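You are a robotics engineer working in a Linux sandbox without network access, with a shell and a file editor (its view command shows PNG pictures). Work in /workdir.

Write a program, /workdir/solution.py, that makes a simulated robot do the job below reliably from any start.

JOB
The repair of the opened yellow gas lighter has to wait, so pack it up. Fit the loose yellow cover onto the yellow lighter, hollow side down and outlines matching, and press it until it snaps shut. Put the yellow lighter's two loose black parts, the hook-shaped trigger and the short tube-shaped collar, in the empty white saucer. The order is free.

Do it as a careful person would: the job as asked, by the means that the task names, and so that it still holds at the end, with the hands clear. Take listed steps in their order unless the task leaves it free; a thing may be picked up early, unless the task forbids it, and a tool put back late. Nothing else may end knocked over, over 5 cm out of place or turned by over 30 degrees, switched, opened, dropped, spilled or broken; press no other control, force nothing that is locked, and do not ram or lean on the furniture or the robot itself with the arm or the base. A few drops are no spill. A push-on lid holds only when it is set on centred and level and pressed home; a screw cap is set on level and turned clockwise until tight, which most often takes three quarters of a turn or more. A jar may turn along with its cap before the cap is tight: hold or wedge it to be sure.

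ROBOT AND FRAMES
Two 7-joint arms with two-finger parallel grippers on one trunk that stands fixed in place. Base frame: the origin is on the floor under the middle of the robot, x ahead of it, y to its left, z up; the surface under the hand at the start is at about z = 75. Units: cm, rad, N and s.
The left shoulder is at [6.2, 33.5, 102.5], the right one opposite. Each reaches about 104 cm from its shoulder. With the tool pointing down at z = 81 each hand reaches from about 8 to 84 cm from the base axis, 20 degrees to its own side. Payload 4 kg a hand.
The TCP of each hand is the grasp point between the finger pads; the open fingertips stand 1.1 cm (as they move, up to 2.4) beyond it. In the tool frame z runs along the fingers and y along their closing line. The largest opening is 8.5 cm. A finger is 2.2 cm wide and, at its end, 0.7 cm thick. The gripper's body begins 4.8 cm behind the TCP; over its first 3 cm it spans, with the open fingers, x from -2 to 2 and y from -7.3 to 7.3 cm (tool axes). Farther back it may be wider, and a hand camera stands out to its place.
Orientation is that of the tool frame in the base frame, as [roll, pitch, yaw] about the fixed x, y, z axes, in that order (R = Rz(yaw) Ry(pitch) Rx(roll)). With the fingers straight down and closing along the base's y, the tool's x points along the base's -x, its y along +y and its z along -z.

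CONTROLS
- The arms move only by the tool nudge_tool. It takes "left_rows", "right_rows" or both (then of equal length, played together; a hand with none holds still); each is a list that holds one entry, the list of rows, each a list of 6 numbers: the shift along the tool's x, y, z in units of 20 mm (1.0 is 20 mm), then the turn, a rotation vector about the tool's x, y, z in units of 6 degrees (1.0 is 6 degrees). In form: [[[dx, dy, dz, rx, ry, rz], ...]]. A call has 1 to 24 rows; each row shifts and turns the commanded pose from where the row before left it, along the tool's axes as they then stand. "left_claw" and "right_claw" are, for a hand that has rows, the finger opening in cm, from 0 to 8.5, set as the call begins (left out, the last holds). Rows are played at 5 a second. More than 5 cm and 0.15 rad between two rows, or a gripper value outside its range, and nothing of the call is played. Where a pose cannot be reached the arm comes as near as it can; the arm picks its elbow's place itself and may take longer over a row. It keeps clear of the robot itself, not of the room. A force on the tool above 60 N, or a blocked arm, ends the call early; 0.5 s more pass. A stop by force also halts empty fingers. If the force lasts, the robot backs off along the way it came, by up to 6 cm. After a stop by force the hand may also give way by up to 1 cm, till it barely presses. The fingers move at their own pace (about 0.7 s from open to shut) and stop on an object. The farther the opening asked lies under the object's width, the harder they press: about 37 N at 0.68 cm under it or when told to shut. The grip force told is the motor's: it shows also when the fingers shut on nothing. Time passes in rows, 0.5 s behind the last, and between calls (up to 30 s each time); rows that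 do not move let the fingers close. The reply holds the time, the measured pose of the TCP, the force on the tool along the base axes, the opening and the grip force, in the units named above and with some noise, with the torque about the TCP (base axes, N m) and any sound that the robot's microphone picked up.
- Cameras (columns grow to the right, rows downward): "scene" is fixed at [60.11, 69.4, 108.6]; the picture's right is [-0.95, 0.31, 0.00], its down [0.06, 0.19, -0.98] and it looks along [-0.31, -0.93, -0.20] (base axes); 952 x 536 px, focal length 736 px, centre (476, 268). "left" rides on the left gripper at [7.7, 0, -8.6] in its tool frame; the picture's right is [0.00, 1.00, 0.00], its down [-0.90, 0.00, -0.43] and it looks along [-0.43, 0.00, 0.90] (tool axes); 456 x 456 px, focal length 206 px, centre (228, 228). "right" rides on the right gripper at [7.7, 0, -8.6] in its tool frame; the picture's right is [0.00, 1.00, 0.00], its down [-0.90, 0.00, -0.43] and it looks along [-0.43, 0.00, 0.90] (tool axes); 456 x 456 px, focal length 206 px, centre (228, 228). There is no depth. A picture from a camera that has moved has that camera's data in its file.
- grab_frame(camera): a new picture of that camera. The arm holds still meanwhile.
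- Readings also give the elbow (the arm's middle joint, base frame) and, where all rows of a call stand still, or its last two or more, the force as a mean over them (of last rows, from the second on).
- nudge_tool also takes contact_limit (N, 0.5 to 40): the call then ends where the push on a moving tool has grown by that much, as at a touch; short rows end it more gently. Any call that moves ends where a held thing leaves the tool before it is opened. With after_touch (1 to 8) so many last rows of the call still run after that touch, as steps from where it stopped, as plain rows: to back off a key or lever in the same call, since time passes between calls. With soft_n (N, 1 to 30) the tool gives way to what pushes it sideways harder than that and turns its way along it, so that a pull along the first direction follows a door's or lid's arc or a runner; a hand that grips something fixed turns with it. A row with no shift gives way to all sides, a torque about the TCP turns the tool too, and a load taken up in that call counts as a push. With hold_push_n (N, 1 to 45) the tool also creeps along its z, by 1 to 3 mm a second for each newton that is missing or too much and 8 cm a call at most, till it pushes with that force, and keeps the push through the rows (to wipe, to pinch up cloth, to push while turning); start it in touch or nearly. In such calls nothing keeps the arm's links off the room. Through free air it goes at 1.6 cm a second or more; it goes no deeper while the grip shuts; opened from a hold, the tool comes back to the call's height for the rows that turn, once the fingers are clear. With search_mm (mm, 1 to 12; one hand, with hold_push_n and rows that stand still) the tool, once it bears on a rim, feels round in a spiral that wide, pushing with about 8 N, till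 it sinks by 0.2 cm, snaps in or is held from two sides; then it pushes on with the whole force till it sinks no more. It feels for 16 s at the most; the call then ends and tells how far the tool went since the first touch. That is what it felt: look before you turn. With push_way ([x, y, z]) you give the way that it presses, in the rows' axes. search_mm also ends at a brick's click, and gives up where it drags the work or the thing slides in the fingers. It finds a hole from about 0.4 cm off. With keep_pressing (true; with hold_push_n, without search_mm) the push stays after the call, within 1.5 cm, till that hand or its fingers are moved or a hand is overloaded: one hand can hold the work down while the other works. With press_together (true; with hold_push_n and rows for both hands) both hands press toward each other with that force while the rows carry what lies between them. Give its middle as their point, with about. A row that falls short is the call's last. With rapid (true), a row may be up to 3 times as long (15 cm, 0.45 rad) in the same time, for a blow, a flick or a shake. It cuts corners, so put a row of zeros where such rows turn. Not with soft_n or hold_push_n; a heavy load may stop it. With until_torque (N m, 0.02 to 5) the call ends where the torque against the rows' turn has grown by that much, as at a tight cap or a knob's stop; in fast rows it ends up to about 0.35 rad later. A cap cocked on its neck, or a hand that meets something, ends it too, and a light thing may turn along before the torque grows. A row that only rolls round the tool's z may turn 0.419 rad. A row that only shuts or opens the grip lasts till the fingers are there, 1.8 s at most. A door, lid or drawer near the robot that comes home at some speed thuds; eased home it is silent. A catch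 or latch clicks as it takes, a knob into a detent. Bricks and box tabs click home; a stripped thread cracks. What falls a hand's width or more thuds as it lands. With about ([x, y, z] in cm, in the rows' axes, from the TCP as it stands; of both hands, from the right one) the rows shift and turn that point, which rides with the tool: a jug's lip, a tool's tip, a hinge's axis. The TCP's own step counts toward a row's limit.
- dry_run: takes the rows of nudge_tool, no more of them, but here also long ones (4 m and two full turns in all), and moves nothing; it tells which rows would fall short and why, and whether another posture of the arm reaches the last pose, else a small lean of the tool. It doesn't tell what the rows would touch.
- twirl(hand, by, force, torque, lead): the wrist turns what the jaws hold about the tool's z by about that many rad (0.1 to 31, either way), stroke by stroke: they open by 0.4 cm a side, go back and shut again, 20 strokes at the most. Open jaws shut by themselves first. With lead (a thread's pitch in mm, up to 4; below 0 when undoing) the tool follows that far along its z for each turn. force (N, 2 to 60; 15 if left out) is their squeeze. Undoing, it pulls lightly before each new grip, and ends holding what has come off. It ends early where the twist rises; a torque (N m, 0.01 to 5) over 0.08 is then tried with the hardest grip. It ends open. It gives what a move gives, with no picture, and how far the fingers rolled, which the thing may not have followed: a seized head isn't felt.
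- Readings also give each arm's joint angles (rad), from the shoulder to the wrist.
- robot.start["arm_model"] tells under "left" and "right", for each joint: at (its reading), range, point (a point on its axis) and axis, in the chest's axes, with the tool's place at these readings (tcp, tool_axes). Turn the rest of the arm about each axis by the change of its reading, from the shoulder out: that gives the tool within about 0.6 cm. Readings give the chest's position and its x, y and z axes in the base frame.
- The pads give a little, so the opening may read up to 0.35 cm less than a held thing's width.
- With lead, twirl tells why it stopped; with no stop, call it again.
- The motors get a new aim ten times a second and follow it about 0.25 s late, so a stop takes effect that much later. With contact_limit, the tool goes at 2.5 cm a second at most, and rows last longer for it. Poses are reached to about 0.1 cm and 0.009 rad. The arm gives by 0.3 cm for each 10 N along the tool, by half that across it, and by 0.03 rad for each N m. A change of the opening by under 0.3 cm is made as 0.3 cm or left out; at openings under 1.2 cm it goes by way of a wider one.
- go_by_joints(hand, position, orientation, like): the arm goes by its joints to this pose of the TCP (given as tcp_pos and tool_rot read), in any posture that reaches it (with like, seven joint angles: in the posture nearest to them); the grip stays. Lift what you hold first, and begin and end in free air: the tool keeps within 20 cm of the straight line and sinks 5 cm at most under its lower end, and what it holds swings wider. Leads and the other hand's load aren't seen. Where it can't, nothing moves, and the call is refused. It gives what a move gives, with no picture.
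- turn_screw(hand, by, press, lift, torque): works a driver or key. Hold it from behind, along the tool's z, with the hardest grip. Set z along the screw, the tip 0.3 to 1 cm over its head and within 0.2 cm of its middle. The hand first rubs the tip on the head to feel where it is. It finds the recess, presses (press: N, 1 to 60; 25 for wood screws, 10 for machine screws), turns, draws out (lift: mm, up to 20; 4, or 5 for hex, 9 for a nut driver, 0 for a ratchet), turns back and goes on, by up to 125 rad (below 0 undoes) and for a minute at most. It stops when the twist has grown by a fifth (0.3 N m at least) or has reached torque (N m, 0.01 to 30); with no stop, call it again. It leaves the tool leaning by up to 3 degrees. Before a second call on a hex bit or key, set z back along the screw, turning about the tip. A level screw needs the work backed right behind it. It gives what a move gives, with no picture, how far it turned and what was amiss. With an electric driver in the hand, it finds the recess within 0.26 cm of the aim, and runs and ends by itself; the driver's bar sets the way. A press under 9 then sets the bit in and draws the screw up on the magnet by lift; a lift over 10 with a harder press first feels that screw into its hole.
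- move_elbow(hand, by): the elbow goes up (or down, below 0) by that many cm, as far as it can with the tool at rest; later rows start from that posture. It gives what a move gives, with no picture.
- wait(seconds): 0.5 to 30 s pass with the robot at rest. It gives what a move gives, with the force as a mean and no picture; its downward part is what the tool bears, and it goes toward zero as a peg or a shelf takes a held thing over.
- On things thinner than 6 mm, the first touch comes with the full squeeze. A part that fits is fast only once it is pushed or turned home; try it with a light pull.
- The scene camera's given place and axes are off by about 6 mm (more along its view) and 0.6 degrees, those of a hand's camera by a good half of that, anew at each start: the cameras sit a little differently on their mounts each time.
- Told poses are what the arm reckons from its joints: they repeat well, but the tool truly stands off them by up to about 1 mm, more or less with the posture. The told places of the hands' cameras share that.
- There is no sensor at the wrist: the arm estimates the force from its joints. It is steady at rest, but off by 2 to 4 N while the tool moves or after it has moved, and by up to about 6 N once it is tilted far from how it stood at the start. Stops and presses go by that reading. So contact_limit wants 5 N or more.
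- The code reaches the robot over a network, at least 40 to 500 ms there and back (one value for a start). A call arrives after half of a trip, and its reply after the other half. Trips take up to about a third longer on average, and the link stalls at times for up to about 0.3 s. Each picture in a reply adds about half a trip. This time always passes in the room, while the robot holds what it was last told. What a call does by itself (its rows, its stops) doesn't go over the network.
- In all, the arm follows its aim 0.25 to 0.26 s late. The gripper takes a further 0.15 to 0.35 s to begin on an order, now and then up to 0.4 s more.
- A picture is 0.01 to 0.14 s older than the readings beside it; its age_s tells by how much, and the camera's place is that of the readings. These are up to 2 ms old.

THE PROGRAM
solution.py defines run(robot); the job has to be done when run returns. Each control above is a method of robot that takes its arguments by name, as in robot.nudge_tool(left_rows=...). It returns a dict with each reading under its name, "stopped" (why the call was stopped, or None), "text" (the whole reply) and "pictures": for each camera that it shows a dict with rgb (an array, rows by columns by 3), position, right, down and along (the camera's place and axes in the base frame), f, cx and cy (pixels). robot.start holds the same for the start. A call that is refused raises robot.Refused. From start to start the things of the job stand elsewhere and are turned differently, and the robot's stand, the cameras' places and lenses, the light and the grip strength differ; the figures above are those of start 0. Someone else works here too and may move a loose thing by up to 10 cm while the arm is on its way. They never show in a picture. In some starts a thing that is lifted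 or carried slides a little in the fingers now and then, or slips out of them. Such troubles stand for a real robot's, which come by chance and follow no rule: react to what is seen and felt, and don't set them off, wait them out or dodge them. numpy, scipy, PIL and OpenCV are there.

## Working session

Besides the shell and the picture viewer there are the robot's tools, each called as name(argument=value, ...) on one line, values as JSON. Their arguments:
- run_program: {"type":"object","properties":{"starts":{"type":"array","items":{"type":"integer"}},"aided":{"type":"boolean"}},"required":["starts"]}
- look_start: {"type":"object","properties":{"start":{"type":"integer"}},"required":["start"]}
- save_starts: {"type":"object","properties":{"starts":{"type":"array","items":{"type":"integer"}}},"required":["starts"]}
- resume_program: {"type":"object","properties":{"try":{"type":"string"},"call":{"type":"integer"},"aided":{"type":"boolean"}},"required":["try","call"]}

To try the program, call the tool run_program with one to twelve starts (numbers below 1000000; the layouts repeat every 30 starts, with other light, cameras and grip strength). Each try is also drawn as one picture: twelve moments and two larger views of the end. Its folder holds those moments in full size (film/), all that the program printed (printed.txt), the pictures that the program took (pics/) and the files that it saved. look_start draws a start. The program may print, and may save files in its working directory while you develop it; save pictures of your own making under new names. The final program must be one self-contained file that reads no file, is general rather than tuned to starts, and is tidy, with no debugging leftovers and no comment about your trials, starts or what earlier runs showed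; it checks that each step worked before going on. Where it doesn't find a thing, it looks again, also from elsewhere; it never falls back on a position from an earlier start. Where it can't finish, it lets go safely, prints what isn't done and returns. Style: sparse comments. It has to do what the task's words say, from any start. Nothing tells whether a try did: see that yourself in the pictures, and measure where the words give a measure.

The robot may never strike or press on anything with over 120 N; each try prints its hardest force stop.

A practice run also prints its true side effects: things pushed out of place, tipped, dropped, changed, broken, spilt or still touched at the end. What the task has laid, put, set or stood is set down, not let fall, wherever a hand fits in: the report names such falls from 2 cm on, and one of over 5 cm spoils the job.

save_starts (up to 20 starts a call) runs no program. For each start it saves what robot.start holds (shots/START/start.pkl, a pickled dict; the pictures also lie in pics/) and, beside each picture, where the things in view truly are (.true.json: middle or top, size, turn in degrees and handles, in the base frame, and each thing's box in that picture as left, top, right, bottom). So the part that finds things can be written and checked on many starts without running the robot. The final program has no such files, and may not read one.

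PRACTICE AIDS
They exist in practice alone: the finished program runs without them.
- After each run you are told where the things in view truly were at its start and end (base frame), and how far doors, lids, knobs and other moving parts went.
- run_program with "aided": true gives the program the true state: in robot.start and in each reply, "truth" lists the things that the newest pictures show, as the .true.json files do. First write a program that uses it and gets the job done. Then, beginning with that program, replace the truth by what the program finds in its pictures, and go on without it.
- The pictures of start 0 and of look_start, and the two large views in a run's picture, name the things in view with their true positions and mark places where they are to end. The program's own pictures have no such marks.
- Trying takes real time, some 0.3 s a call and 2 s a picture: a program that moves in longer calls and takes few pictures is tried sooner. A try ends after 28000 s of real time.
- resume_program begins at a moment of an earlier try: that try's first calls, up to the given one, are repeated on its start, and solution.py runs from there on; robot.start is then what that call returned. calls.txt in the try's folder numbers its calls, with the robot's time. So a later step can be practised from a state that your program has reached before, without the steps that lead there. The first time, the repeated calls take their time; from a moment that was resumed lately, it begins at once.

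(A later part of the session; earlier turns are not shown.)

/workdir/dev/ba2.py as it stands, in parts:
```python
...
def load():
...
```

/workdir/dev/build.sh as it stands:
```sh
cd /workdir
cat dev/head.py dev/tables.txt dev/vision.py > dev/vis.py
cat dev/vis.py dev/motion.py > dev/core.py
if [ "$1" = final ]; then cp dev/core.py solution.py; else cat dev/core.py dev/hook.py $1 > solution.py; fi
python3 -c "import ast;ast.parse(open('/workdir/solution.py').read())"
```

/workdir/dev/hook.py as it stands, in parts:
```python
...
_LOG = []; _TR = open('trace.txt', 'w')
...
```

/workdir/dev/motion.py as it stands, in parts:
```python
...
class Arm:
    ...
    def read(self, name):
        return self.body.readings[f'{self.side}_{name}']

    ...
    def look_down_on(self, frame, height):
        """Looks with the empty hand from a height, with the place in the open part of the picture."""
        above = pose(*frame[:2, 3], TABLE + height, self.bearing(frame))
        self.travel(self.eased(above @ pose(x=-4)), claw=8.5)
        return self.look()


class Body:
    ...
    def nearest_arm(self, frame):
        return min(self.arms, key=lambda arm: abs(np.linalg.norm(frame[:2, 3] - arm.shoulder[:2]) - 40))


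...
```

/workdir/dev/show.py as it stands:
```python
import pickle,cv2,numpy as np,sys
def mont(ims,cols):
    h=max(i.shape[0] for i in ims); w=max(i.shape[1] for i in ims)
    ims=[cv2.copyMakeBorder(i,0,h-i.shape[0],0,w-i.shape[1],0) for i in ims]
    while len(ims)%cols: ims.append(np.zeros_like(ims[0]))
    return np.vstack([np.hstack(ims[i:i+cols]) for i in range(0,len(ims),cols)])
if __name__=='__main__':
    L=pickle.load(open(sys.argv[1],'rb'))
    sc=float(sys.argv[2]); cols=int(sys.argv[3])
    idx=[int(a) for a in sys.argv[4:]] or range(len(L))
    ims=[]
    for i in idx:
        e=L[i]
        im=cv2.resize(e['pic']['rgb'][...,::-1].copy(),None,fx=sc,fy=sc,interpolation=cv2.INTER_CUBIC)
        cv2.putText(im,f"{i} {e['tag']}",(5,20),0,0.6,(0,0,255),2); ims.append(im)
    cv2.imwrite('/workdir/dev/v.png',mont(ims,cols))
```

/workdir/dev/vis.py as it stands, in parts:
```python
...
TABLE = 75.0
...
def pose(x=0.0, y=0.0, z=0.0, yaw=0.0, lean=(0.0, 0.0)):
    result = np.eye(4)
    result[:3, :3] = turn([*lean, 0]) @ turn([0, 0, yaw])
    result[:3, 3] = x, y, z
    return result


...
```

run_program(starts=[13,14,15,17,18,19,20,22], aided=true)

```text
start 13: the program ran to its end; ended at 173 s after 98 calls; force stops 0; side effects: none; picture: runs/018_start13/film.png
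truly, at the start (base frame, cm): gas lighter middle [43.1, 10.5, 75.7], turned 0.0 degrees; lighter trigger middle [31.0, -8.3, 75.4], turned -151.0 degrees; parts saucer middle [42.8, -25.7, 76.0], turned -51.0 degrees; lighter collar middle [74.0, -1.6, 75.9], turned -174.0 degrees; ignition wire middle [40.5, 10.8, 76.1]; lighter cover middle [42.5, 23.7, 75.5], turned -90.0 degrees; gas hose middle [39.8, 10.5, 75.6]; yellow lighter gas lever middle [36.6, 10.1, 76.1], slid to -0.0 (shut 0.0, open 0.4); nozzle insulator middle [63.7, 4.5, 75.4], turned -62.0 degrees; yellow lighter flame lever middle [35.7, 8.8, 75.9], turned to 0.0 degrees (shut -14.0, open 14.0); spare screw middle [66.5, 26.4, 75.2], turned -133.0 degrees; lace mat middle [70.0, 10.0, 75.0], its own corners [[57.6, 27.3, 75.0], [57.6, -7.4, 75.0], [82.4, -7.4, 75.0], [82.4, 27.3, 75.0]], 100% lying open; tape roll middle [67.2, 34.5, 76.3], turned -70.0 degrees; small screwdriver middle [67.5, -0.7, 75.8], turned 51.0 degrees; case screw middle [76.6, 5.4, 75.2], turned -117.0 degrees; can cap middle [80.0, -43.0, 91.1], turned 110.0 degrees
truly, at the end (base frame, cm): gas lighter middle [43.1, 10.4, 75.7], turned 0.0 degrees; lighter trigger middle [42.9, -27.0, 76.0], turned 95.0 degrees; parts saucer middle [42.8, -25.7, 76.0], turned -51.0 degrees; lighter collar middle [42.2, -23.8, 76.4], turned -168.0 degrees; candle snuffer middle [58.6, -51.7, 76.6], turned -78.0 degrees
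truly, parts that move: yellow lighter gas lever slides from 0 (shut) to 4 (open) mm: -0 at the start, -0 to -0 on the way, -0 at the end; yellow lighter flame lever turns from -14 (shut) to 14 (open) degrees: 0 at the start, 0 to 0 on the way, 0 at the end; tweezer arm turns from 0 (shut) to 4 (open) degrees: -0 at the start, -0 to -0 on the way, -0 at the end; yellow lighter igniter button slides from 0 (shut) to 4 (open) mm: -0 at the start, -0 to -0 on the way, -0 at the end
pictures 25

start 14: the program ran to its end; ended at 175 s after 98 calls; force stops 0; side effects: none; picture: runs/018_start14/film.png
truly, at the start (base frame, cm): gas lighter middle [43.8, -8.5, 75.7], turned 2.0 degrees; lighter trigger middle [44.0, -15.5, 75.4], turned 177.0 degrees; parts saucer middle [37.7, -38.2, 76.0], turned 27.0 degrees; lighter collar middle [74.0, -16.6, 75.9], turned -174.0 degrees; lighter cover middle [42.5, 8.7, 75.5], turned -90.0 degrees; ignition wire middle [41.2, -8.3, 76.1]; yellow lighter gas lever middle [37.3, -9.1, 76.1], slid to -0.0 (shut 0.0, open 0.4); gas hose middle [40.4, -8.6, 75.6]; yellow lighter flame lever middle [36.4, -10.4, 75.9], turned to 0.0 degrees (shut -14.0, open 14.0); can cap middle [80.0, -58.0, 91.1], turned 110.0 degrees; small screwdriver middle [67.5, -15.7, 75.8], turned 51.0 degrees; nozzle insulator middle [63.7, -10.5, 75.4], turned -62.0 degrees; butane can middle [80.0, -58.0, 82.8], turned 110.0 degrees; candle snuffer middle [58.6, -66.7, 76.6], turned -78.0 degrees; lace mat middle [70.0, -5.0, 75.0], its own corners [[57.6, 12.3, 75.0], [57.6, -22.4, 75.0], [82.4, -22.4, 75.0], [82.4, 12.3, 75.0]], 100% lying open; tape roll middle [67.2, 19.5, 76.3], turned -70.0 degrees
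truly, at the end (base frame, cm): gas lighter middle [43.8, -8.6, 75.7], turned 2.0 degrees; lighter trigger middle [37.1, -39.8, 76.0], turned 71.0 degrees; parts saucer middle [37.6, -38.3, 76.0], turned 27.0 degrees; lighter collar middle [38.3, -36.5, 76.4], turned 171.0 degrees; pliers middle [59.8, 41.2, 75.8], turned -22.0 degrees; tweezers middle [60.5, 32.6, 75.4], turned -8.0 degrees; tweezer arm middle [60.0, 33.1, 75.4], turned to -0.0 degrees (shut 0.0, open 4.0); candle snuffer middle [58.6, -66.7, 76.6], turned -78.0 degrees
truly, parts that move: yellow lighter gas lever slides from 0 (shut) to 4 (open) mm: -0 at the start, -0 to -0 on the way, -0 at the end; yellow lighter flame lever turns from -14 (shut) to 14 (open) degrees: 0 at the start, 0 to 0 on the way, 0 at the end; tweezer arm turns from 0 (shut) to 4 (open) degrees: -0 at the start, -0 to -0 on the way, -0 at the end; yellow lighter igniter button slides from 0 (shut) to 4 (open) mm: -0 at the start, -0 to -0 on the way, -0 at the end
pictures 25

start 15: the program ran to its end; ended at 201 s after 102 calls; force stops 0; side effects: butane can tipped; butane can was pushed out of place; picture: runs/018_start15/film.png
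truly, at the start (base frame, cm): gas lighter middle [43.1, 20.5, 75.7], turned 0.0 degrees; lighter trigger middle [43.9, -9.7, 75.4], turned -13.0 degrees; parts saucer middle [39.2, -25.1, 76.0], turned -110.0 degrees; lighter collar middle [74.0, 8.4, 75.9], turned -174.0 degrees; lighter cover middle [42.5, 33.7, 75.5], turned -90.0 degrees; tape roll middle [67.2, 44.5, 76.3], turned -70.0 degrees; ignition wire middle [40.5, 20.8, 76.1]; gas hose middle [39.8, 20.5, 75.6]; yellow lighter igniter button middle [37.7, 21.1, 75.9], slid to -0.0 (shut 0.0, open 0.4); yellow lighter gas lever middle [36.6, 20.1, 76.1], slid to -0.0 (shut 0.0, open 0.4); can cap middle [80.0, -33.0, 91.1], turned 110.0 degrees; yellow lighter flame lever middle [35.7, 18.8, 75.9], turned to 0.0 degrees (shut -14.0, open 14.0); nozzle insulator middle [63.7, 14.5, 75.4], turned -62.0 degrees; lace mat middle [70.0, 20.0, 75.0], its own corners [[57.6, 37.3, 75.0], [57.6, 2.6, 75.0], [82.4, 2.6, 75.0], [82.4, 37.3, 75.0]], 100% lying open; small screwdriver middle [67.5, 9.3, 75.8], turned 51.0 degrees; tweezers middle [60.5, 57.6, 75.4], turned -8.0 degrees
truly, at the end (base frame, cm): gas lighter middle [43.2, 20.4, 75.7], turned 0.0 degrees; lighter trigger middle [39.6, -27.5, 76.0], turned -87.0 degrees; parts saucer middle [39.3, -25.5, 76.0], turned -110.0 degrees; lighter collar middle [38.3, -25.3, 76.3], turned -168.0 degrees; candle snuffer middle [58.6, -41.7, 76.6], turned -78.0 degrees; lighter cover middle [37.5, 20.4, 76.4], turned 0.0 degrees; tweezers middle [60.5, 57.6, 75.4], turned -8.0 degrees; tweezer arm middle [60.0, 58.1, 75.4], turned to -0.0 degrees (shut 0.0, open 4.0); pliers middle [59.8, 66.2, 75.8], turned -22.0 degrees; tape roll middle [67.2,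 44.5, 76.3], turned -70.0 degrees
truly, parts that move: yellow lighter igniter button slides from 0 (shut) to 4 (open) mm: -0 at the start, -0 to -0 on the way, -0 at the end; yellow lighter gas lever slides from 0 (shut) to 4 (open) mm: -0 at the start, -0 to -0 on the way, -0 at the end; yellow lighter flame lever turns from -14 (shut) to 14 (open) degrees: 0 at the start, 0 to 0 on the way, 0 at the end; tweezer arm turns from 0 (shut) to 4 (open) degrees: -0 at the start, -0 to -0 on the way, -0 at the end; kitchen scale tare button slides from 0 (shut) to 2 (open) mm: -0 at the start, -0 to -0 on the way, -0 at the end
pictures 27

start 17: the program ran to its end; ended at 186 s after 102 calls; force stops 0; side effects: none; picture: runs/018_start17/film.png
truly, at the start (base frame, cm): gas lighter middle [38.1, 15.5, 75.7], turned 0.0 degrees; lighter trigger middle [29.0, 5.4, 75.4], turned 126.0 degrees; parts saucer middle [30.6, -25.5, 76.0], turned 165.0 degrees; lighter collar middle [69.0, 3.4, 75.9], turned -174.0 degrees; small screwdriver middle [62.5, 4.3, 75.8], turned 51.0 degrees; lighter cover middle [37.5, 28.7, 75.5], turned -90.0 degrees; ignition wire middle [35.5, 15.8, 76.1]; gas hose middle [34.8, 15.5, 75.6]; yellow lighter igniter button middle [32.7, 16.1, 75.9], slid to -0.0 (shut 0.0, open 0.4); nozzle insulator middle [58.7, 9.5, 75.4], turned -62.0 degrees; tape roll middle [62.2, 39.5, 76.3], turned -70.0 degrees; yellow lighter gas lever middle [31.6, 15.1, 76.1], slid to -0.0 (shut 0.0, open 0.4); yellow lighter flame lever middle [30.7, 13.8, 75.9], turned to 0.0 degrees (shut -14.0, open 14.0); lace mat middle [65.0, 15.0, 75.0], its own corners [[52.6, 32.3, 75.0], [52.6, -2.4, 75.0], [77.4, -2.4, 75.0], [77.4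, 32.3, 75.0]], 100% lying open; can cap middle [75.0, -38.0, 91.1], turned 110.0 degrees; tweezers middle [55.5, 52.6, 75.4], turned -8.0 degrees
truly, at the end (base frame, cm): gas lighter middle [38.1, 15.4, 75.7], turned 0.0 degrees; lighter trigger middle [31.2, -26.9, 76.0], turned 101.0 degrees; parts saucer middle [30.7, -25.6, 76.0], turned 164.0 degrees; lighter collar middle [29.9, -23.8, 76.4], turned -158.0 degrees; candle snuffer middle [53.6, -46.7, 76.6], turned -78.0 degrees; tweezers middle [55.5, 52.6, 75.4], turned -8.0 degrees; tweezer arm middle [55.0, 53.1, 75.4], turned to -0.0 degrees (shut 0.0, open 4.0); sponge middle [63.0, -51.0, 76.6]; tape roll middle [62.2, 39.5, 76.3], turned -70.0 degrees; lighter cover middle [32.5, 15.5, 76.4], turned 0.0 degrees; tape strip middle [66.1, 49.0, 75.3], turned -82.0 degrees; tape strip middle [66.4, 47.2, 75.3], turned -82.0 degrees; tape strip middle [66.6, 45.4, 75.3], turned -82.0 degrees
truly, parts that move: yellow lighter igniter button slides from 0 (shut) to 4 (open) mm: -0 at the start, -0 to -0 on the way, -0 at the end; yellow lighter gas lever slides from 0 (shut) to 4 (open) mm: -0 at the start, -0 to -0 on the way, -0 at the end; yellow lighter flame lever turns from -14 (shut) to 14 (open) degrees: 0 at the start, 0 to 0 on the way, 0 at the end; tweezer arm turns from 0 (shut) to 4 (open) degrees: -0 at the start, -0 to -0 on the way, -0 at the end
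pictures 27

start 18: the program ran to its end; ended at 237 s after 116 calls; force stops 0; side effects: none; picture: runs/018_start18/film.png
truly, at the start (base frame, cm): gas lighter middle [38.1, 10.5, 75.7], turned 0.0 degrees; lighter trigger middle [41.4, 5.2, 75.4], turned 77.0 degrees; parts saucer middle [30.3, -27.7, 76.0], turned 176.0 degrees; lighter collar middle [69.0, -1.6, 75.9], turned -174.0 degrees; lighter cover middle [37.5, 23.7, 75.5], turned -90.0 degrees; ignition wire middle [35.5, 10.8, 76.1]; tape roll middle [62.2, 34.5, 76.3], turned -70.0 degrees; nozzle insulator middle [58.7, 4.5, 75.4], turned -62.0 degrees; gas hose middle [34.8, 10.5, 75.6]; lace mat middle [65.0, 10.0, 75.0], its own corners [[52.6, 27.3, 75.0], [52.6, -7.4, 75.0], [77.4, -7.4, 75.0], [77.4, 27.3, 75.0]], 100% lying open; yellow lighter igniter button middle [32.7, 11.1, 75.9], slid to -0.0 (shut 0.0, open 0.4); yellow lighter gas lever middle [31.6, 10.1, 76.1], slid to -0.0 (shut 0.0, open 0.4); small screwdriver middle [62.5, -0.7, 75.8], turned 51.0 degrees; yellow lighter flame lever middle [30.7, 8.8, 75.9], turned to 0.0 degrees (shut -14.0, open 14.0); can cap middle [75.0, -43.0, 91.1], turned 110.0 degrees; spare slide catch middle [76.0, 12.4, 75.3], turned 16.0 degrees
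truly, at the end (base frame, cm): gas lighter middle [38.2, 10.5, 75.7], turned 0.0 degrees; lighter trigger middle [30.8, -28.9, 76.0], turned 93.0 degrees; parts saucer middle [30.3, -27.7, 76.0], turned 176.0 degrees; lighter collar middle [30.2, -25.1, 76.4], turned -165.0 degrees; candle snuffer middle [53.6, -51.7, 76.6], turned -78.0 degrees; tweezers middle [55.5, 47.6, 75.4], turned -8.0 degrees; pliers middle [54.8, 56.2, 75.8], turned -22.0 degrees; tweezer arm middle [55.0, 48.1, 75.4], turned to -0.0 degrees (shut 0.0, open 4.0); tape roll middle [62.2, 34.5, 76.3], turned -70.0 degrees; can cap middle [75.0, -43.0, 91.1], turned 110.0 degrees
truly, parts that move: yellow lighter igniter button slides from 0 (shut) to 4 (open) mm: -0 at the start, -0 to -0 on the way, -0 at the end; yellow lighter gas lever slides from 0 (shut) to 4 (open) mm: -0 at the start, -0 to -0 on the way, -0 at the end; yellow lighter flame lever turns from -14 (shut) to 14 (open) degrees: 0 at the start, 0 to 0 on the way, 0 at the end; tweezer arm turns from 0 (shut) to 4 (open) degrees: -0 at the start, -0 to -0 on the way, -0 at the end
pictures 32

start 19: the program ran to its end; ended at 243 s after 116 calls; force stops 0; side effects: none; picture: runs/018_start19/film.png
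truly, at the start (base frame, cm): gas lighter middle [38.1, 10.5, 75.7], turned 0.0 degrees; lighter trigger middle [35.0, -1.6, 75.4], turned 79.0 degrees; parts saucer middle [35.8, -39.1, 76.0], turned 10.0 degrees; lighter collar middle [69.0, -1.6, 75.9], turned -174.0 degrees; can cap middle [75.0, -43.0, 91.1], turned 110.0 degrees; small screwdriver middle [62.5, -0.7, 75.8], turned 51.0 degrees; butane can middle [75.0, -43.0, 82.8], turned 110.0 degrees; ignition wire middle [35.5, 10.8, 76.1]; lighter cover middle [37.5, 23.7, 75.5], turned -90.0 degrees; gas hose middle [34.8, 10.5, 75.6]; yellow lighter igniter button middle [32.7, 11.1, 75.9], slid to -0.0 (shut 0.0, open 0.4); yellow lighter gas lever middle [31.6, 10.1, 76.1], slid to -0.0 (shut 0.0, open 0.4); yellow lighter flame lever middle [30.7, 8.8, 75.9], turned to 0.0 degrees (shut -14.0, open 14.0); candle snuffer middle [53.6, -51.6, 76.6], turned -78.0 degrees; nozzle insulator middle [58.7, 4.5, 75.4], turned -62.0 degrees; sponge middle [63.0, -56.0, 76.6]
truly, at the end (base frame, cm): gas lighter middle [38.2, 10.4, 75.7], turned 0.0 degrees; lighter trigger middle [35.6, -40.5, 76.0], turned 68.0 degrees; parts saucer middle [35.8, -39.2, 76.0], turned 10.0 degrees; lighter collar middle [36.7, -37.4, 76.4], turned 168.0 degrees; candle snuffer middle [53.6, -51.6, 76.6], turned -78.0 degrees; tweezers middle [55.5, 47.6, 75.4], turned -8.0 degrees; pliers middle [54.8, 56.3, 75.8], turned -22.0 degrees; tweezer arm middle [55.0, 48.1, 75.4], turned to -0.0 degrees (shut 0.0, open 4.0); tape roll middle [62.2, 34.5, 76.3], turned -70.0 degrees
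truly, parts that move: yellow lighter igniter button slides from 0 (shut) to 4 (open) mm: -0 at the start, -0 to -0 on the way, -0 at the end; yellow lighter gas lever slides from 0 (shut) to 4 (open) mm: -0 at the start, -0 to -0 on the way, -0 at the end; yellow lighter flame lever turns from -14 (shut) to 14 (open) degrees: 0 at the start, 0 to 0 on the way, 0 at the end; tweezer arm turns from 0 (shut) to 4 (open) degrees: -0 at the start, -0 to -0 on the way, -0 at the end
pictures 32

start 20: the program ran to its end; ended at 215 s after 111 calls; force stops 0; side effects: none; picture: runs/018_start20/film.png
truly, at the start (base frame, cm): gas lighter middle [42.4, 9.3, 75.7], turned -5.0 degrees; lighter trigger middle [47.0, -6.8, 75.4], turned -90.0 degrees; parts saucer middle [45.3, -24.8, 76.0], turned -81.0 degrees; lighter collar middle [74.0, -1.6, 75.9], turned -174.0 degrees; lighter cover middle [42.5, 23.7, 75.5], turned -90.0 degrees; ignition wire middle [39.8, 9.9, 76.1]; gas hose middle [39.0, 9.6, 75.6]; yellow lighter igniter button middle [37.0, 10.4, 75.9], slid to -0.0 (shut 0.0, open 0.4); yellow lighter gas lever middle [35.8, 9.5, 76.1], slid to -0.0 (shut 0.0, open 0.4); yellow lighter flame lever middle [34.8, 8.3, 75.9], turned to 0.0 degrees (shut -14.0, open 14.0); tape roll middle [67.2, 34.5, 76.3], turned -70.0 degrees; nozzle insulator middle [63.7, 4.5, 75.4], turned -62.0 degrees; lace mat middle [70.0, 10.0, 75.0], its own corners [[57.6, 27.3, 75.0], [57.6, -7.4, 75.0], [82.4, -7.4, 75.0], [82.4, 27.3, 75.0]], 100% lying open; small screwdriver middle [67.5, -0.7, 75.8], turned 51.0 degrees; tweezers middle [60.5, 47.6, 75.4], turned -8.0 degrees; tweezer arm middle [60.0, 48.1, 75.4], turned to -0.0 degrees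 (shut 0.0, open 4.0)
truly, at the end (base frame, cm): gas lighter middle [42.4, 9.3, 75.7], turned -5.0 degrees; lighter trigger middle [45.4, -26.3, 76.0], turned -87.0 degrees; parts saucer middle [45.3, -24.8, 76.0], turned -81.0 degrees; lighter collar middle [44.6, -22.9, 76.4], turned -165.0 degrees; candle snuffer middle [58.6, -51.7, 76.6], turned -78.0 degrees
truly, parts that move: yellow lighter igniter button slides from 0 (shut) to 4 (open) mm: -0 at the start, -0 to -0 on the way, -0 at the end; yellow lighter gas lever slides from 0 (shut) to 4 (open) mm: -0 at the start, -0 to -0 on the way, -0 at the end; yellow lighter flame lever turns from -14 (shut) to 14 (open) degrees: 0 at the start, 0 to 0 on the way, 0 at the end; tweezer arm turns from 0 (shut) to 4 (open) degrees: -0 at the start, -0 to -0 on the way, -0 at the end
pictures 28

start 22: the program ran to its end; ended at 210 s after 98 calls; force stops 0; side effects: none; picture: runs/018_start22/film.png
truly, at the start (base frame, cm): gas lighter middle [46.3, 7.6, 75.7], turned 178.0 degrees; lighter trigger middle [51.4, -0.1, 75.4], turned 53.0 degrees; parts saucer middle [44.0, -19.6, 76.0], turned -73.0 degrees; lighter collar middle [79.0, -1.6, 75.9], turned -174.0 degrees; lighter cover middle [47.5, 23.7, 75.5], turned -90.0 degrees; yellow lighter flame lever middle [53.8, 9.0, 75.9], turned to 0.0 degrees (shut -14.0, open 14.0); ignition wire middle [48.9, 7.2, 76.1]; tape roll middle [72.2, 34.5, 76.3], turned -70.0 degrees; tweezers middle [65.5, 47.6, 75.4], turned -8.0 degrees; tweezer arm middle [65.0, 48.1, 75.4], turned to -0.0 degrees (shut 0.0, open 4.0); nozzle insulator middle [68.7, 4.5, 75.4], turned -62.0 degrees; lace mat middle [75.0, 10.0, 75.0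], its own corners [[62.6, 27.3, 75.0], [62.6, -7.3, 75.0], [87.4, -7.3, 75.0], [87.4, 27.3, 75.0]], 100% lying open
truly, at the end (base frame, cm): gas lighter middle [46.3, 7.6, 75.7], turned 177.0 degrees; lighter trigger middle [44.2, -20.8, 76.0], turned 99.0 degrees; parts saucer middle [44.0, -19.6, 76.0], turned -73.0 degrees; lighter collar middle [42.4, -18.3, 76.3], turned -159.0 degrees; candle snuffer middle [63.6, -51.6, 76.6], turned -78.0 degrees; tweezers middle [65.5, 47.6, 75.4], turned -8.0 degrees; pliers middle [64.8, 56.3, 75.8], turned -22.0 degrees; tweezer arm middle [65.0, 48.1, 75.4], turned to -0.0 degrees (shut 0.0, open 4.0)
truly, parts that move: yellow lighter flame lever turns from -14 (shut) to 14 (open) degrees: 0 at the start, 0 to 0 on the way, 0 at the end; tweezer arm turns from 0 (shut) to 4 (open) degrees: -0 at the start, -0 to -0 on the way, -0 at the end; yellow lighter gas lever slides from 0 (shut) to 4 (open) mm: -0 at the start, -0 to -0 on the way, -0 at the end; yellow lighter igniter button slides from 0 (shut) to 4 (open) mm: -0 at the start, -0 to -0 on the way, -0 at the end
pictures 25
```

```bash
cd /workdir; python3 dev/sum.py 018
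```

```text
13 CL gap0.27 p22 SNAP [] trR [t] coR [ct] pics 25
14 CL gap0.20 p22 SNAP [] trR [t] coR [ct] pics 25
15 CL gap0.28 p22 SNAP [] trR [t] x x coR [ct] pics 27
17 CL gap0.25 p22 SNAP [] trR [t] coR [ct] pics 27
18 CL gap0.23 p22 p30 SNAP TIPS [] trR [t] coR [ct] pics 32
19 CL gap0.25 p22 p30 SNAP TIPS [] trR [t] coR [ct] pics 32
20 CL gap0.22 p22 SNAP [] trR!MISS [] trR [t] coR [ct] pics 28
22 CLf gap0.20 p22 SNAP [] trR [t] coR [ct] pics 25
```

```bash
cd /workdir; awk '/^check/{c++} c>=1' runs/018_start15/trace.txt | grep -vE "^look" | cut -c1-200 | tail -62
```

```text
go (right <43.92 -9.70 82.50 y84.0 l0.0,0.0>) {'claw': '4.60'} -> True t104 z82.50 o4.64 g0 F[-0.3, 0.8, -0.8]   
go (right <43.92 -9.70 79.16 y84.0 l0.0,0.0>)  -> True t105 z79.15 o4.64 g0 F[-1.5, -1.4, -0.5]   lig[43.2, 20.4, 75.7]/0.0/0 cov[37.5, 20.4, 76.4]/0.0/0
go (right <43.92 -9.70 76.36 y84.0 l0.0,0.0>) {'step': '0.14', 'contact_limit': '5.00'} -> False t109 z77.16 o4.64 g0 F[-1.6, 0.1, 2.0] the force on the tool changed by  lig[43.2, 20.4, 75.7]/0.0/0 co
go (right <43.92 -9.70 77.45 y84.0 l0.0,0.0>)  -> True t110 z77.46 o4.64 g0 F[-3.0, 0.0, 0.1]   lig[43.2, 20.4, 75.7]/0.0/0 cov[37.5, 20.4, 76.4]/0.0/0
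set_claw (right 0)  -> None t112 z77.46 o2.81 g43 F[-2.8, -0.1, 0.3]   lig[43.2, 20.4, 75.7]/0.0/0 cov[37.5, 20.4, 76.4]/0.0/0
go (right <43.92 -9.70 80.85 y84.0 l0.0,0.0>) {'step': '1'} -> True t114 z80.88 o2.81 g42 F[-0.6, -0.5, 0.2]   
pick ( trigger right <43.92 -9.70 77.40 y84.0 l0.0,0.0> 4.60 0)  -> True 
go (right <33.14 -26.69 80.85 y14.0 l0.0,0.0>) {'step': '3'} -> True t116 z80.88 o2.77 g43 F[0.3, 2.7, -1.0]   
see_saucers (#14 [ 39.16 -25.29] 12 0.45)  -> ((0.74 <39.16 -25.29 77.00 y0.0 l0.0,0.0>)) 
go (right <39.52 -26.74 80.85 y14.0 l0.0,0.0>) {'step': '2'} -> True t118 z80.82 o2.77 g43 F[-3.4, 0.2, 0.3]   
go (right <39.52 -26.74 76.00 y14.0 l0.0,0.0>) {'step': '0.20', 'contact_limit': '5.00'} -> False t123 z78.07 o2.77 g43 F[-1.9, 1.7, 0.3] the force on the tool changed by  lig[43.2, 20.4, 75.7]/0.0/0 
set_claw (right 3.97)  -> None t125 z78.09 o3.99 g0 F[-1.8, 2.4, -0.1]   lig[43.2, 20.4, 75.7]/0.0/0 cov[37.5, 20.4, 76.4]/0.0/0
go (right <39.58 -26.93 82.50 y14.3 l-0.1,-0.0>)  -> True t126 z82.53 o4.03 g0 F[0.7, 1.3, -0.1]   
go (right <35.27 -26.26 91.00 y14.0 l0.0,0.0> 8.50 4.00)  -> True t128 z90.98 o8.51 g0 F[0.6, 1.0, -0.2]   
see_saucers (#15 [ 39.16 -25.29] 12 0.65)  -> ((0.97 <39.31 -25.74 77.00 y0.0 l0.0,0.0>)) 
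parts_in_saucer (#15 <39.31 -25.74 77.00 y0.0 l0.0,0.0>)  -> {'trigger'} 
go (right <35.19 -26.06 92.00 y13.9 l0.0,0.2>)  -> True t130 z92.04 o8.51 g0 F[0.1, 2.0, -1.4]   
go (right <32.00 -48.00 103.00 y0.0 l0.0,0.0>)  -> True t132 z102.99 o8.51 g0 F[-2.2, 0.5, 0.4]   
go (left <35.00 23.00 105.00 y34.4 l0.0,0.0> 8.50 4.00)  -> True t134 z104.91 o8.51 g0 F[-0.3, 0.6, 0.1]   
go (left <35.00 31.00 105.00 y34.4 l0.0,0.0> 8.50 4.00)  -> True t136 z104.99 o8.51 g0 F[0.2, 2.2, -1.1]   
go (left <35.02 31.05 105.04 y34.3 l-0.0,0.2>)  -> True t137 z105.02 o8.51 g0 F[-0.1, 0.8, -0.1]   
go (left <32.00 48.00 103.00 y0.0 l0.0,0.0>)  -> True t139 z102.98 o8.51 g0 F[0.4, 1.8, 1.6]   
go (right <35.00 -15.00 105.00 y34.4 l0.0,0.0> 8.50 4.00)  -> True t143 z104.99 o8.51 g0 F[-1.2, 1.5, 1.3]   
go (right <35.00 -7.00 105.00 y34.4 l0.0,0.0> 8.50 4.00)  -> True t144 z105.04 o8.51 g0 F[-1.7, 0.5, 0.4]   
go (right <51.00 1.00 105.00 y35.6 l0.0,-17.2> 8.50 4.00)  -> True t147 z105.08 o8.51 g0 F[-2.9, 2.9, 1.4]   
go (right <51.00 9.00 105.00 y35.6 l0.0,-17.2> 8.50 4.00)  -> True t149 z105.03 o8.51 g0 F[-1.0, 1.3, 1.6]   
see_parts (#17 collar [36.14 23.7 ] 32)  -> ((0.62 <24.24 23.65 75.85 y90.0 l0.0,0.0>)) 
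see_parts (#16 collar [36.14 23.7 ] 32)  -> ((0.52 <24.24 18.55 75.85 y90.0 l0.0,0.0>)) 
see_parts (#19 collar [ 36.11 -14.59] 32)  -> ((0.54 <39.21 -28.29 75.85 y138.0 l0.0,0.0>) (0.43 <24.36 -3.69 75.85 y102.0 l0.0,0.0>)) 
see_parts (#18 collar [ 36.11 -14.59] 32)  -> ((0.51 <39.06 -28.14 75.85 y132.0 l0.0,0.0>)) 
see_parts (#21 collar [53.42  1.7 ] 32)  -> ((0.70 <78.27 -31.80 75.85 y30.0 l0.0,0.0>) (0.56 <73.32 8.10 75.85 y12.0 l0.0,0.0>)) 
see_parts (#20 collar [53.42  1.7 ] 32)  -> ((0.67 <78.12 -31.65 75.85 y36.0 l0.0,0.0>) (0.57 <73.47 8.25 75.85 y12.0 l0.0,0.0>) (0.55 <38.67 -28.20 75.85 y132.0 l0.0,0.0>)) 
choose_grip ( collar <78.12 -31.65 75.85 y36.0 l0.0,0.0>)  -> (right <77.87 -31.83 77.39 y36.0 l10.1,-13.9> 3.30 0) 
go (right <77.87 -31.83 82.50 y36.0 l10.1,-13.9> 8.50 4.00)  -> True t158 z82.42 o8.51 g0 F[-1.2, 0.1, -0.1]   
confirm_parts (#22 collar [ 78.12 -31.65])  -> (() #) 
go (right <74.12 -31.76 90.00 y1.5 l0.2,-8.6> 8.50 4.00)  -> True t161 z89.98 o8.51 g0 F[-0.2, 1.7, 0.1]   
confirm_parts (#23 collar [ 78.12 -31.65])  -> (() #) 
choose_grip ( collar <73.47 8.25 75.85 y12.0 l0.0,0.0>)  -> (right <73.02 8.15 77.39 y12.0 l5.4,-25.2> 3.30 0) 
go (right <73.02 8.15 82.50 y12.0 l5.4,-25.2> 8.50 4.00)  -> True t166 z82.55 o8.51 g0 F[-1.1, 1.0, 0.2]   
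confirm_parts (#24 collar [73.47  8.25])  -> ((<73.67 8.45 75.85 y6.0 l0.0,0.0>) #) 
choose_grip ( collar <73.67 8.45 75.85 y6.0 l0.0,0.0> #)  -> (right <73.04 8.38 77.37 y6.0 l3.6,-34.2> 3.30 0) 
find ( collar)  -> (right <73.04 8.38 77.37 y6.0 l3.6,-34.2> 3.30 0) 
go (right <73.04 8.38 82.50 y6.0 l3.6,-34.2>) {'claw': '3.30'} -> True t168 z82.52 o3.27 g0 F[-2.4, 2.2, 1.1]   
go (right <73.04 8.38 79.54 y6.0 l3.6,-34.2>)  -> True t170 z79.88 o3.27 g0 F[-2.1, 2.8, 1.7]   lig[43.2, 20.4, 75.7]/0.0/0 cov[37.5, 20.4, 76.4]/0.0/0
go (right <73.04 8.38 76.74 y6.0 l3.6,-34.2>) {'step': '0.14', 'contact_limit': '5.00'} -> False t174 z77.66 o3.23 g0 F[-2.2, 2.6, 2.3] the force on the tool changed by  lig[43.2, 20.4, 75.7]/0.0/0 co
go (right <73.04 8.38 77.84 y6.0 l3.6,-34.2>)  -> True t175 z77.96 o3.27 g0 F[-1.8, 3.2, 2.5]   lig[43.2, 20.4, 75.7]/0.0/0 cov[37.5, 20.4, 76.4]/0.0/0
set_claw (right 0)  -> None t178 z77.96 o1.60 g43 F[-1.7, 3.2, 2.4]   lig[43.2, 20.4, 75.7]/0.0/0 cov[37.5, 20.4, 76.4]/0.0/0
go (right <73.04 8.38 81.24 y6.0 l3.6,-34.2>) {'step': '1'} -> True t180 z81.21 o1.60 g43 F[-1.3, 3.9, 1.1]   
pick ( collar right <73.04 8.38 77.37 y6.0 l3.6,-34.2> 3.30 0)  -> True 
go (right <33.27 -27.06 81.24 y13.2 l0.0,0.0>) {'step': '3'} -> True t185 z81.25 o1.60 g43 F[-0.6, 1.4, -0.9]   
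see_saucers (#25 [ 39.31 -25.74] 12 0.45)  -> ((0.71 <39.31 -25.74 77.00 y0.0 l0.0,0.0>)) 
go (right <38.96 -24.28 81.24 y13.2 l0.0,0.0>) {'step': '2'} -> True t187 z81.27 o1.60 g42 F[-1.8, 0.8, -1.0]   
go (right <38.96 -24.28 76.00 y13.2 l0.0,0.0>) {'step': '0.20', 'contact_limit': '5.00'} -> False t190 z79.16 o1.60 g42 F[0.0, 2.6, -0.6] the force on the tool changed by  lig[43.2, 20.4, 75.7]/0.0/0 
set_claw (right 2.80)  -> None t192 z79.16 o2.81 g0 F[0.2, 2.4, -0.8]   lig[43.2, 20.4, 75.7]/0.0/0 cov[37.5, 20.4, 76.4]/0.0/0
go (right <39.00 -24.49 82.50 y13.6 l-0.0,-0.3>)  -> True t193 z82.55 o2.81 g0 F[-1.9, 1.3, 0.9]   
go (right <35.41 -26.65 91.00 y13.2 l0.0,0.0> 8.50 4.00)  -> True t195 z90.99 o8.51 g0 F[-0.4, 0.4, -0.3]   
see_saucers (#26 [ 39.31 -25.74] 12 0.65)  -> ((0.93 <39.31 -25.74 77.00 y0.0 l0.0,0.0>)) 
parts_in_saucer (#26 <39.31 -25.74 77.00 y0.0 l0.0,0.0>)  -> {'collar', 'trigger'} 
go (left <32.00 48.00 103.00 y0.0 l0.0,0.0>)  -> True t197 z102.97 o8.51 g0 F[-0.2, 0.9, -0.7]   
go (left <32.00 48.00 103.00 y0.0 l0.0,0.0>)  -> True t198 z102.98 o8.51 g0 F[-0.3, 0.9, -0.7]   
go (right <35.38 -26.37 92.00 y13.0 l-0.2,0.2>)  -> True t199 z92.04 o8.51 g0 F[0.6, 0.6, -1.4]   
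go (right <32.00 -48.00 103.00 y0.0 l0.0,0.0>)  -> True t201 z102.93 o8.51 g0 F[-0.9, 0.6, -1.7]   
```

View /workdir/runs/018_start15/film.png

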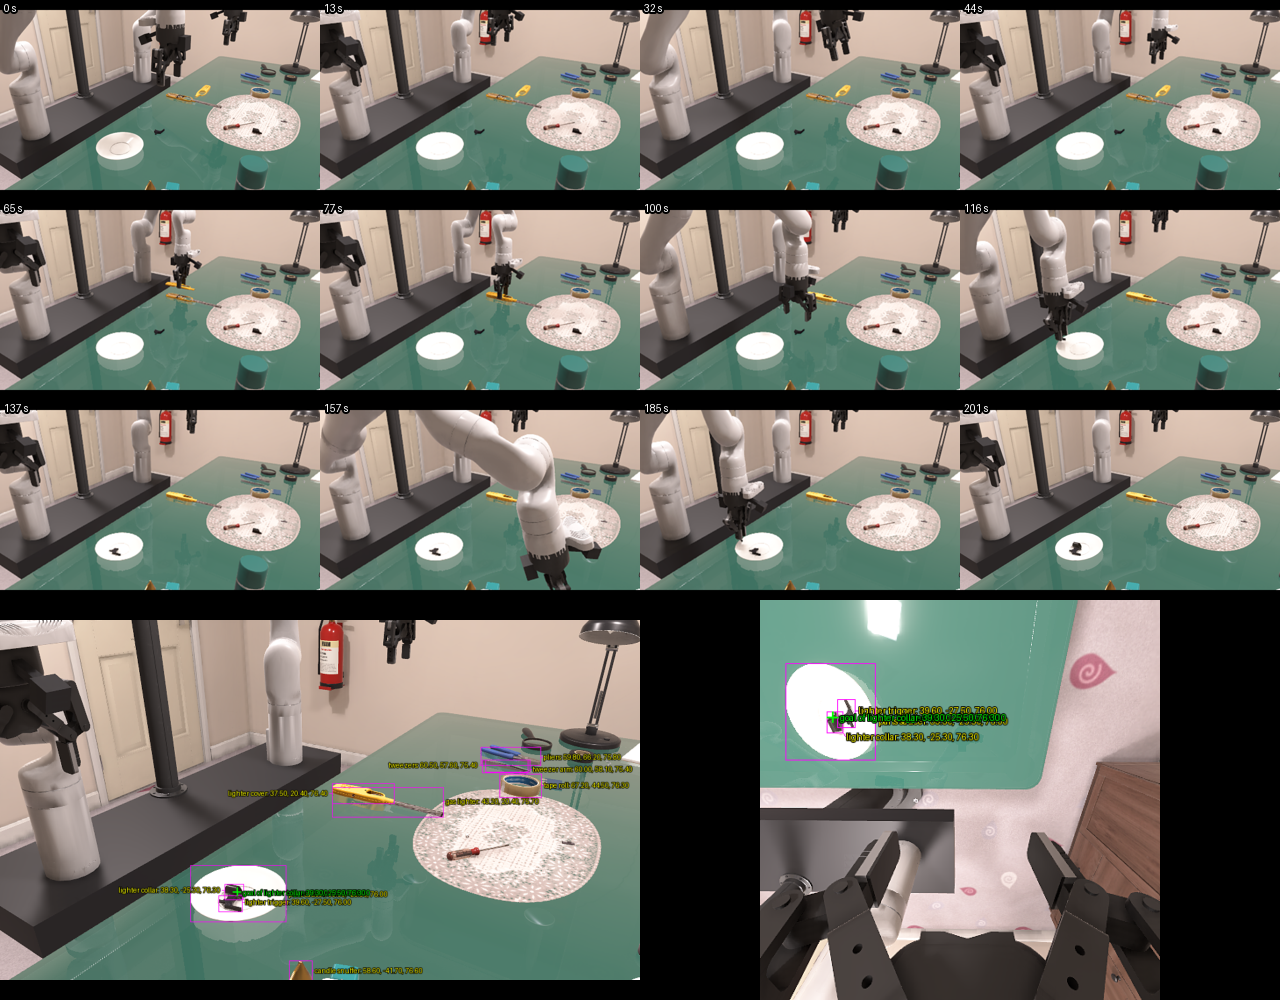

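```bash
cd /workdir; python3 dev/show.py runs/018_start15/log.pkl 1.5 2 20 21; python3 - <<'E'
import json,glob
seen={}
for f in glob.glob('shots/*/pics/*.true.json')+glob.glob('shots/*/*.true.json'):
    d=json.load(open(f))
    d=d if isinstance(d,list) else d.get('things',d)
    for t in d:
        c=t.get('centre') or t.get('middle') or t.get('top')
        if c is None: continue
        seen.setdefault(t['name'],[]).append((c,t.get('size')))
for n,v in seen.items():
    import numpy as np
    a=np.array([x[0] for x in v])
    if a[:,2].max()>76.5: print(n,len(v),a.min(0),a.max(0),v[0][1])
E
```

```text
can cap 36 [ 75.  -58.   91.1] [ 80.  -33.   91.1] [5.4, 5.4, 3.9]
butane can 18 [ 75.  -58.   82.8] [ 80.  -38.   82.8] [5.2, 5.2, 15.6]
candle snuffer 21 [ 53.6 -66.7  76.6] [ 58.6 -46.7  76.6] [18.5, 2.9, 3.2]
sponge 9 [ 63.  -71.   76.6] [ 68.  -56.   76.6] None
```

View /workdir/dev/v.png

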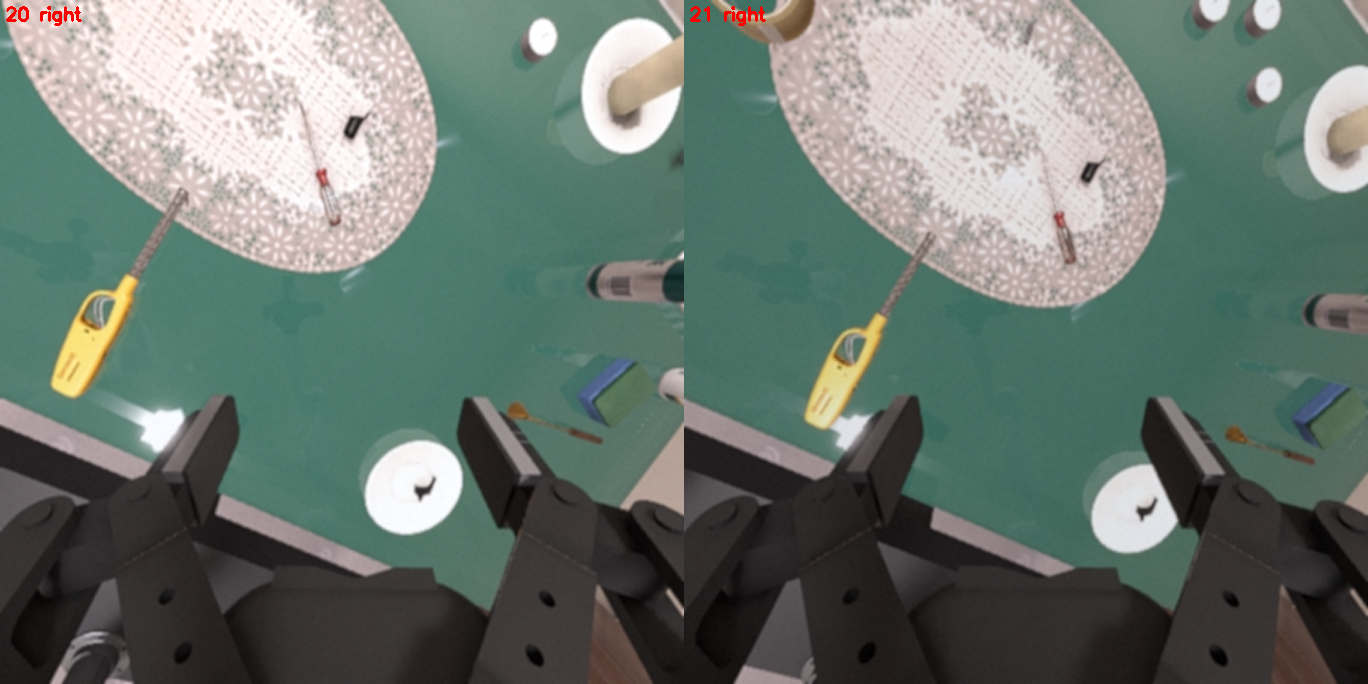

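```bash
cd /workdir; cat > dev/t13.py <<'E'
import re,glob,numpy as np
for d in sorted(glob.glob('runs/01[038]_start*')):
    L=open(d+'/trace.txt').read().split('\n'); prev=None; out=[]
    for l in L:
        m=re.match(r'(see_parts|see_saucers) \(#(\d+) (\w*) ?\[[^]]*\] 32\)\s+-> (.*)',l)
        if not m: continue
        c=[(float(a),float(x),float(y)) for a,x,y in re.findall(r'\((\d\.\d+) <(\S+) (\S+) ',m[4])]
        if prev and prev[0]==int(m[2])+1:
            for a,x,y in c:
                for b,u,v in prev[1]:
                    if np.hypot(x-u,y-v)<.8: out.append('%s:%.2f(%.0f,%.0f)'%((m[3] or 'sau')[:2],(a+b)/2,x,y))
            prev=None
        else: prev=(int(m[2]),c)
    print(d[5:],' '.join(out))
E
python3 dev/t13.py
```

```text
010_start0 sa:0.95(38,-46) tr:0.80(36,-18) tr:0.58(68,-17) co:0.50(37,-48) co:0.73(68,-17)
010_start1 sa:1.00(39,-35) tr:0.87(36,-17) tr:0.84(36,-17) tr:0.56(73,-12) co:0.59(39,-37) co:0.46(24,-4) co:0.72(73,-12)
010_start2 sa:0.94(40,-30) tr:0.66(25,-11) tr:0.71(25,-11) tr:0.47(69,-7) tr:0.83(28,-19) tr:0.85(28,-19) tr:0.53(69,-7) co:0.53(39,-32) co:0.55(69,-6) tr:0.67(39,-29) tr:0.64(39,-32) tr:0.64(39,-29) tr:0.53(39,-32) tr:0.74(39,-29) tr:0.73(39,-32) tr:0.69(39,-29) tr:0.66(39,-32)
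010_start3 sa:1.00(36,-2) tr:0.88(34,22) tr:0.82(34,21) tr:0.63(73,2) co:0.53(36,-2) co:0.61(35,-2) co:0.80(73,3) co:0.53(35,-2)
010_start5 sa:0.90(40,-41) tr:0.90(39,-8) tr:0.81(40,-8) tr:0.89(40,-8) tr:0.56(74,-7) co:0.58(40,-43) co:0.73(73,-7)
010_start6 sa:0.99(40,-15) sa:0.86(40,-14) tr:0.88(45,-2) tr:0.45(46,-4) tr:0.75(44,-2) tr:0.83(45,-2) tr:0.52(74,-2) tr:0.85(45,-2) tr:0.89(45,-2) tr:0.83(45,-2) tr:0.59(73,-2) co:0.46(73,-2) tr:0.64(38,-14) tr:0.45(40,-16) tr:0.68(38,-14) tr:0.48(40,-16) tr:0.81(41,-17) tr:0.71(39,-14) tr:0.54(38,-13) tr:0.48(40,-16) tr:0.65(39,-15) tr:0.60(38,-13)
010_start7 sa:1.00(49,-35) tr:0.90(35,13) tr:0.85(35,13) tr:0.44(24,-8) tr:0.52(74,-7) co:0.56(25,3) co:0.54(25,7) co:0.47(25,-1) co:0.58(49,-38) co:0.72(74,-7) co:0.65(49,-37)
010_start8 sa:1.00(49,-29) tr:0.84(32,-5) tr:0.92(32,-6) tr:0.59(73,-3) co:0.64(49,-32) co:0.51(25,-5) co:0.72(73,-2)
013_start10 sa:0.99(37,-29) tr:0.92(38,1) tr:0.92(39,1) tr:0.69(39,1) tr:0.70(74,-37) tr:0.53(69,3) co:0.59(36,-31) co:0.58(69,3)
013_start2 sa:1.00(40,-31) tr:0.85(25,-11) tr:0.51(69,-7) co:0.52(40,-32) co:0.57(69,-6)
013_start5 sa:1.00(40,-41) tr:0.93(39,-8) tr:0.91(40,-8) tr:0.84(40,-8) tr:0.57(74,-7) co:0.60(40,-42) co:0.46(25,-8) co:0.67(74,-7)
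013_start6 sa:0.99(40,-15) sa:0.86(40,-14) tr:0.90(45,-2) tr:0.75(44,-2) tr:0.82(45,-2) co:0.64(41,-17) co:0.60(73,-2)
013_start7 sa:0.99(49,-35) tr:0.91(35,14) tr:0.86(35,13) tr:0.53(74,-7) co:0.55(25,7) co:0.49(25,-1) co:0.52(25,3) co:0.56(49,-37) co:0.71(74,-7) co:0.64(49,-37)
013_start9 sa:1.00(47,-23) tr:0.91(53,-8) tr:0.74(53,-7) tr:0.80(54,-7) tr:0.62(79,-7) co:0.53(48,-24) co:0.65(78,-6)
018_start13 sa:1.00(42,-26) tr:0.90(31,-8) tr:0.86(31,-8) tr:0.88(31,-8) tr:0.56(73,-2) co:0.55(25,25) co:0.57(24,-4) co:0.60(43,-27) co:0.49(24,-8) co:0.67(73,-2)
018_start14 sa:0.99(38,-38) tr:0.85(44,-15) tr:0.56(74,-17) tr:0.49(69,23) co:0.65(38,-40) co:0.48(25,-4) co:0.47(25,-8) co:0.44(24,-0) co:0.74(74,-17)
018_start15 sa:0.99(39,-25) tr:0.85(43,-10) tr:0.77(44,-10) tr:0.85(43,-10) tr:0.69(78,-32) tr:0.59(74,8) co:0.53(39,-28) co:0.69(78,-32) co:0.56(73,8)
018_start17 sa:0.95(31,-25) tr:0.86(29,6) tr:0.89(30,5) tr:0.70(74,-37) tr:0.54(30,5) tr:0.57(69,3) co:0.59(32,-26) co:0.57(32,-26) co:0.64(69,4)
018_start18 sa:0.86(30,-27) tr:0.93(41,5) tr:0.90(42,6) tr:0.85(41,5) tr:0.56(69,-2) co:0.59(32,-28) co:0.79(69,-1) co:0.75(31,-29)
018_start19 sa:0.74(36,-39) tr:0.86(35,-2) tr:0.87(35,-1) tr:0.90(35,-2) tr:0.56(69,-2) co:0.60(36,-41) co:0.76(69,-1)
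018_start20 sa:1.00(45,-25) tr:0.91(47,-6) tr:0.90(47,-6) tr:0.85(47,-7) tr:0.61(74,-2) co:0.59(45,-27) co:0.46(24,-4) co:0.71(74,-1)
018_start22 sa:1.00(44,-20) tr:0.92(52,-0) tr:0.89(51,-0) tr:0.81(51,-0) tr:0.62(78,-2) co:0.52(45,-21) co:0.65(78,-1)
```

```bash
cd /workdir; cat > dev/x3.py <<'E'
def run(robot):
    body = Body(robot)
    T = {t['name']: t for t in robot.start['truth']}
    c = np.array(T['lighter collar']['centre'][:2]); t = np.array(T['lighter trigger']['centre'][:2])
    can = c + (6, -41.4)
    places = [('trigger', t), ('collar', c), ('can', can + (-1.9, 1.3)), ('can', can + (-2.5, -0.5)), ('tape', c + (-5, 39)), ('edge', np.array([24.3, -4])), ('snuffer', c + (-13, -57))]
    for name, p in places:
        f = pose(*p, TABLE)
        arm = body.nearest_arm(f)
        arm.look_down_on(f, 25)
        _LOG[-1].update(name=name, place=p)
    _pk.dump(_LOG, open('log.pkl', 'wb'))
E
sh dev/build.sh dev/x3.py
```

```text
(no output)
```

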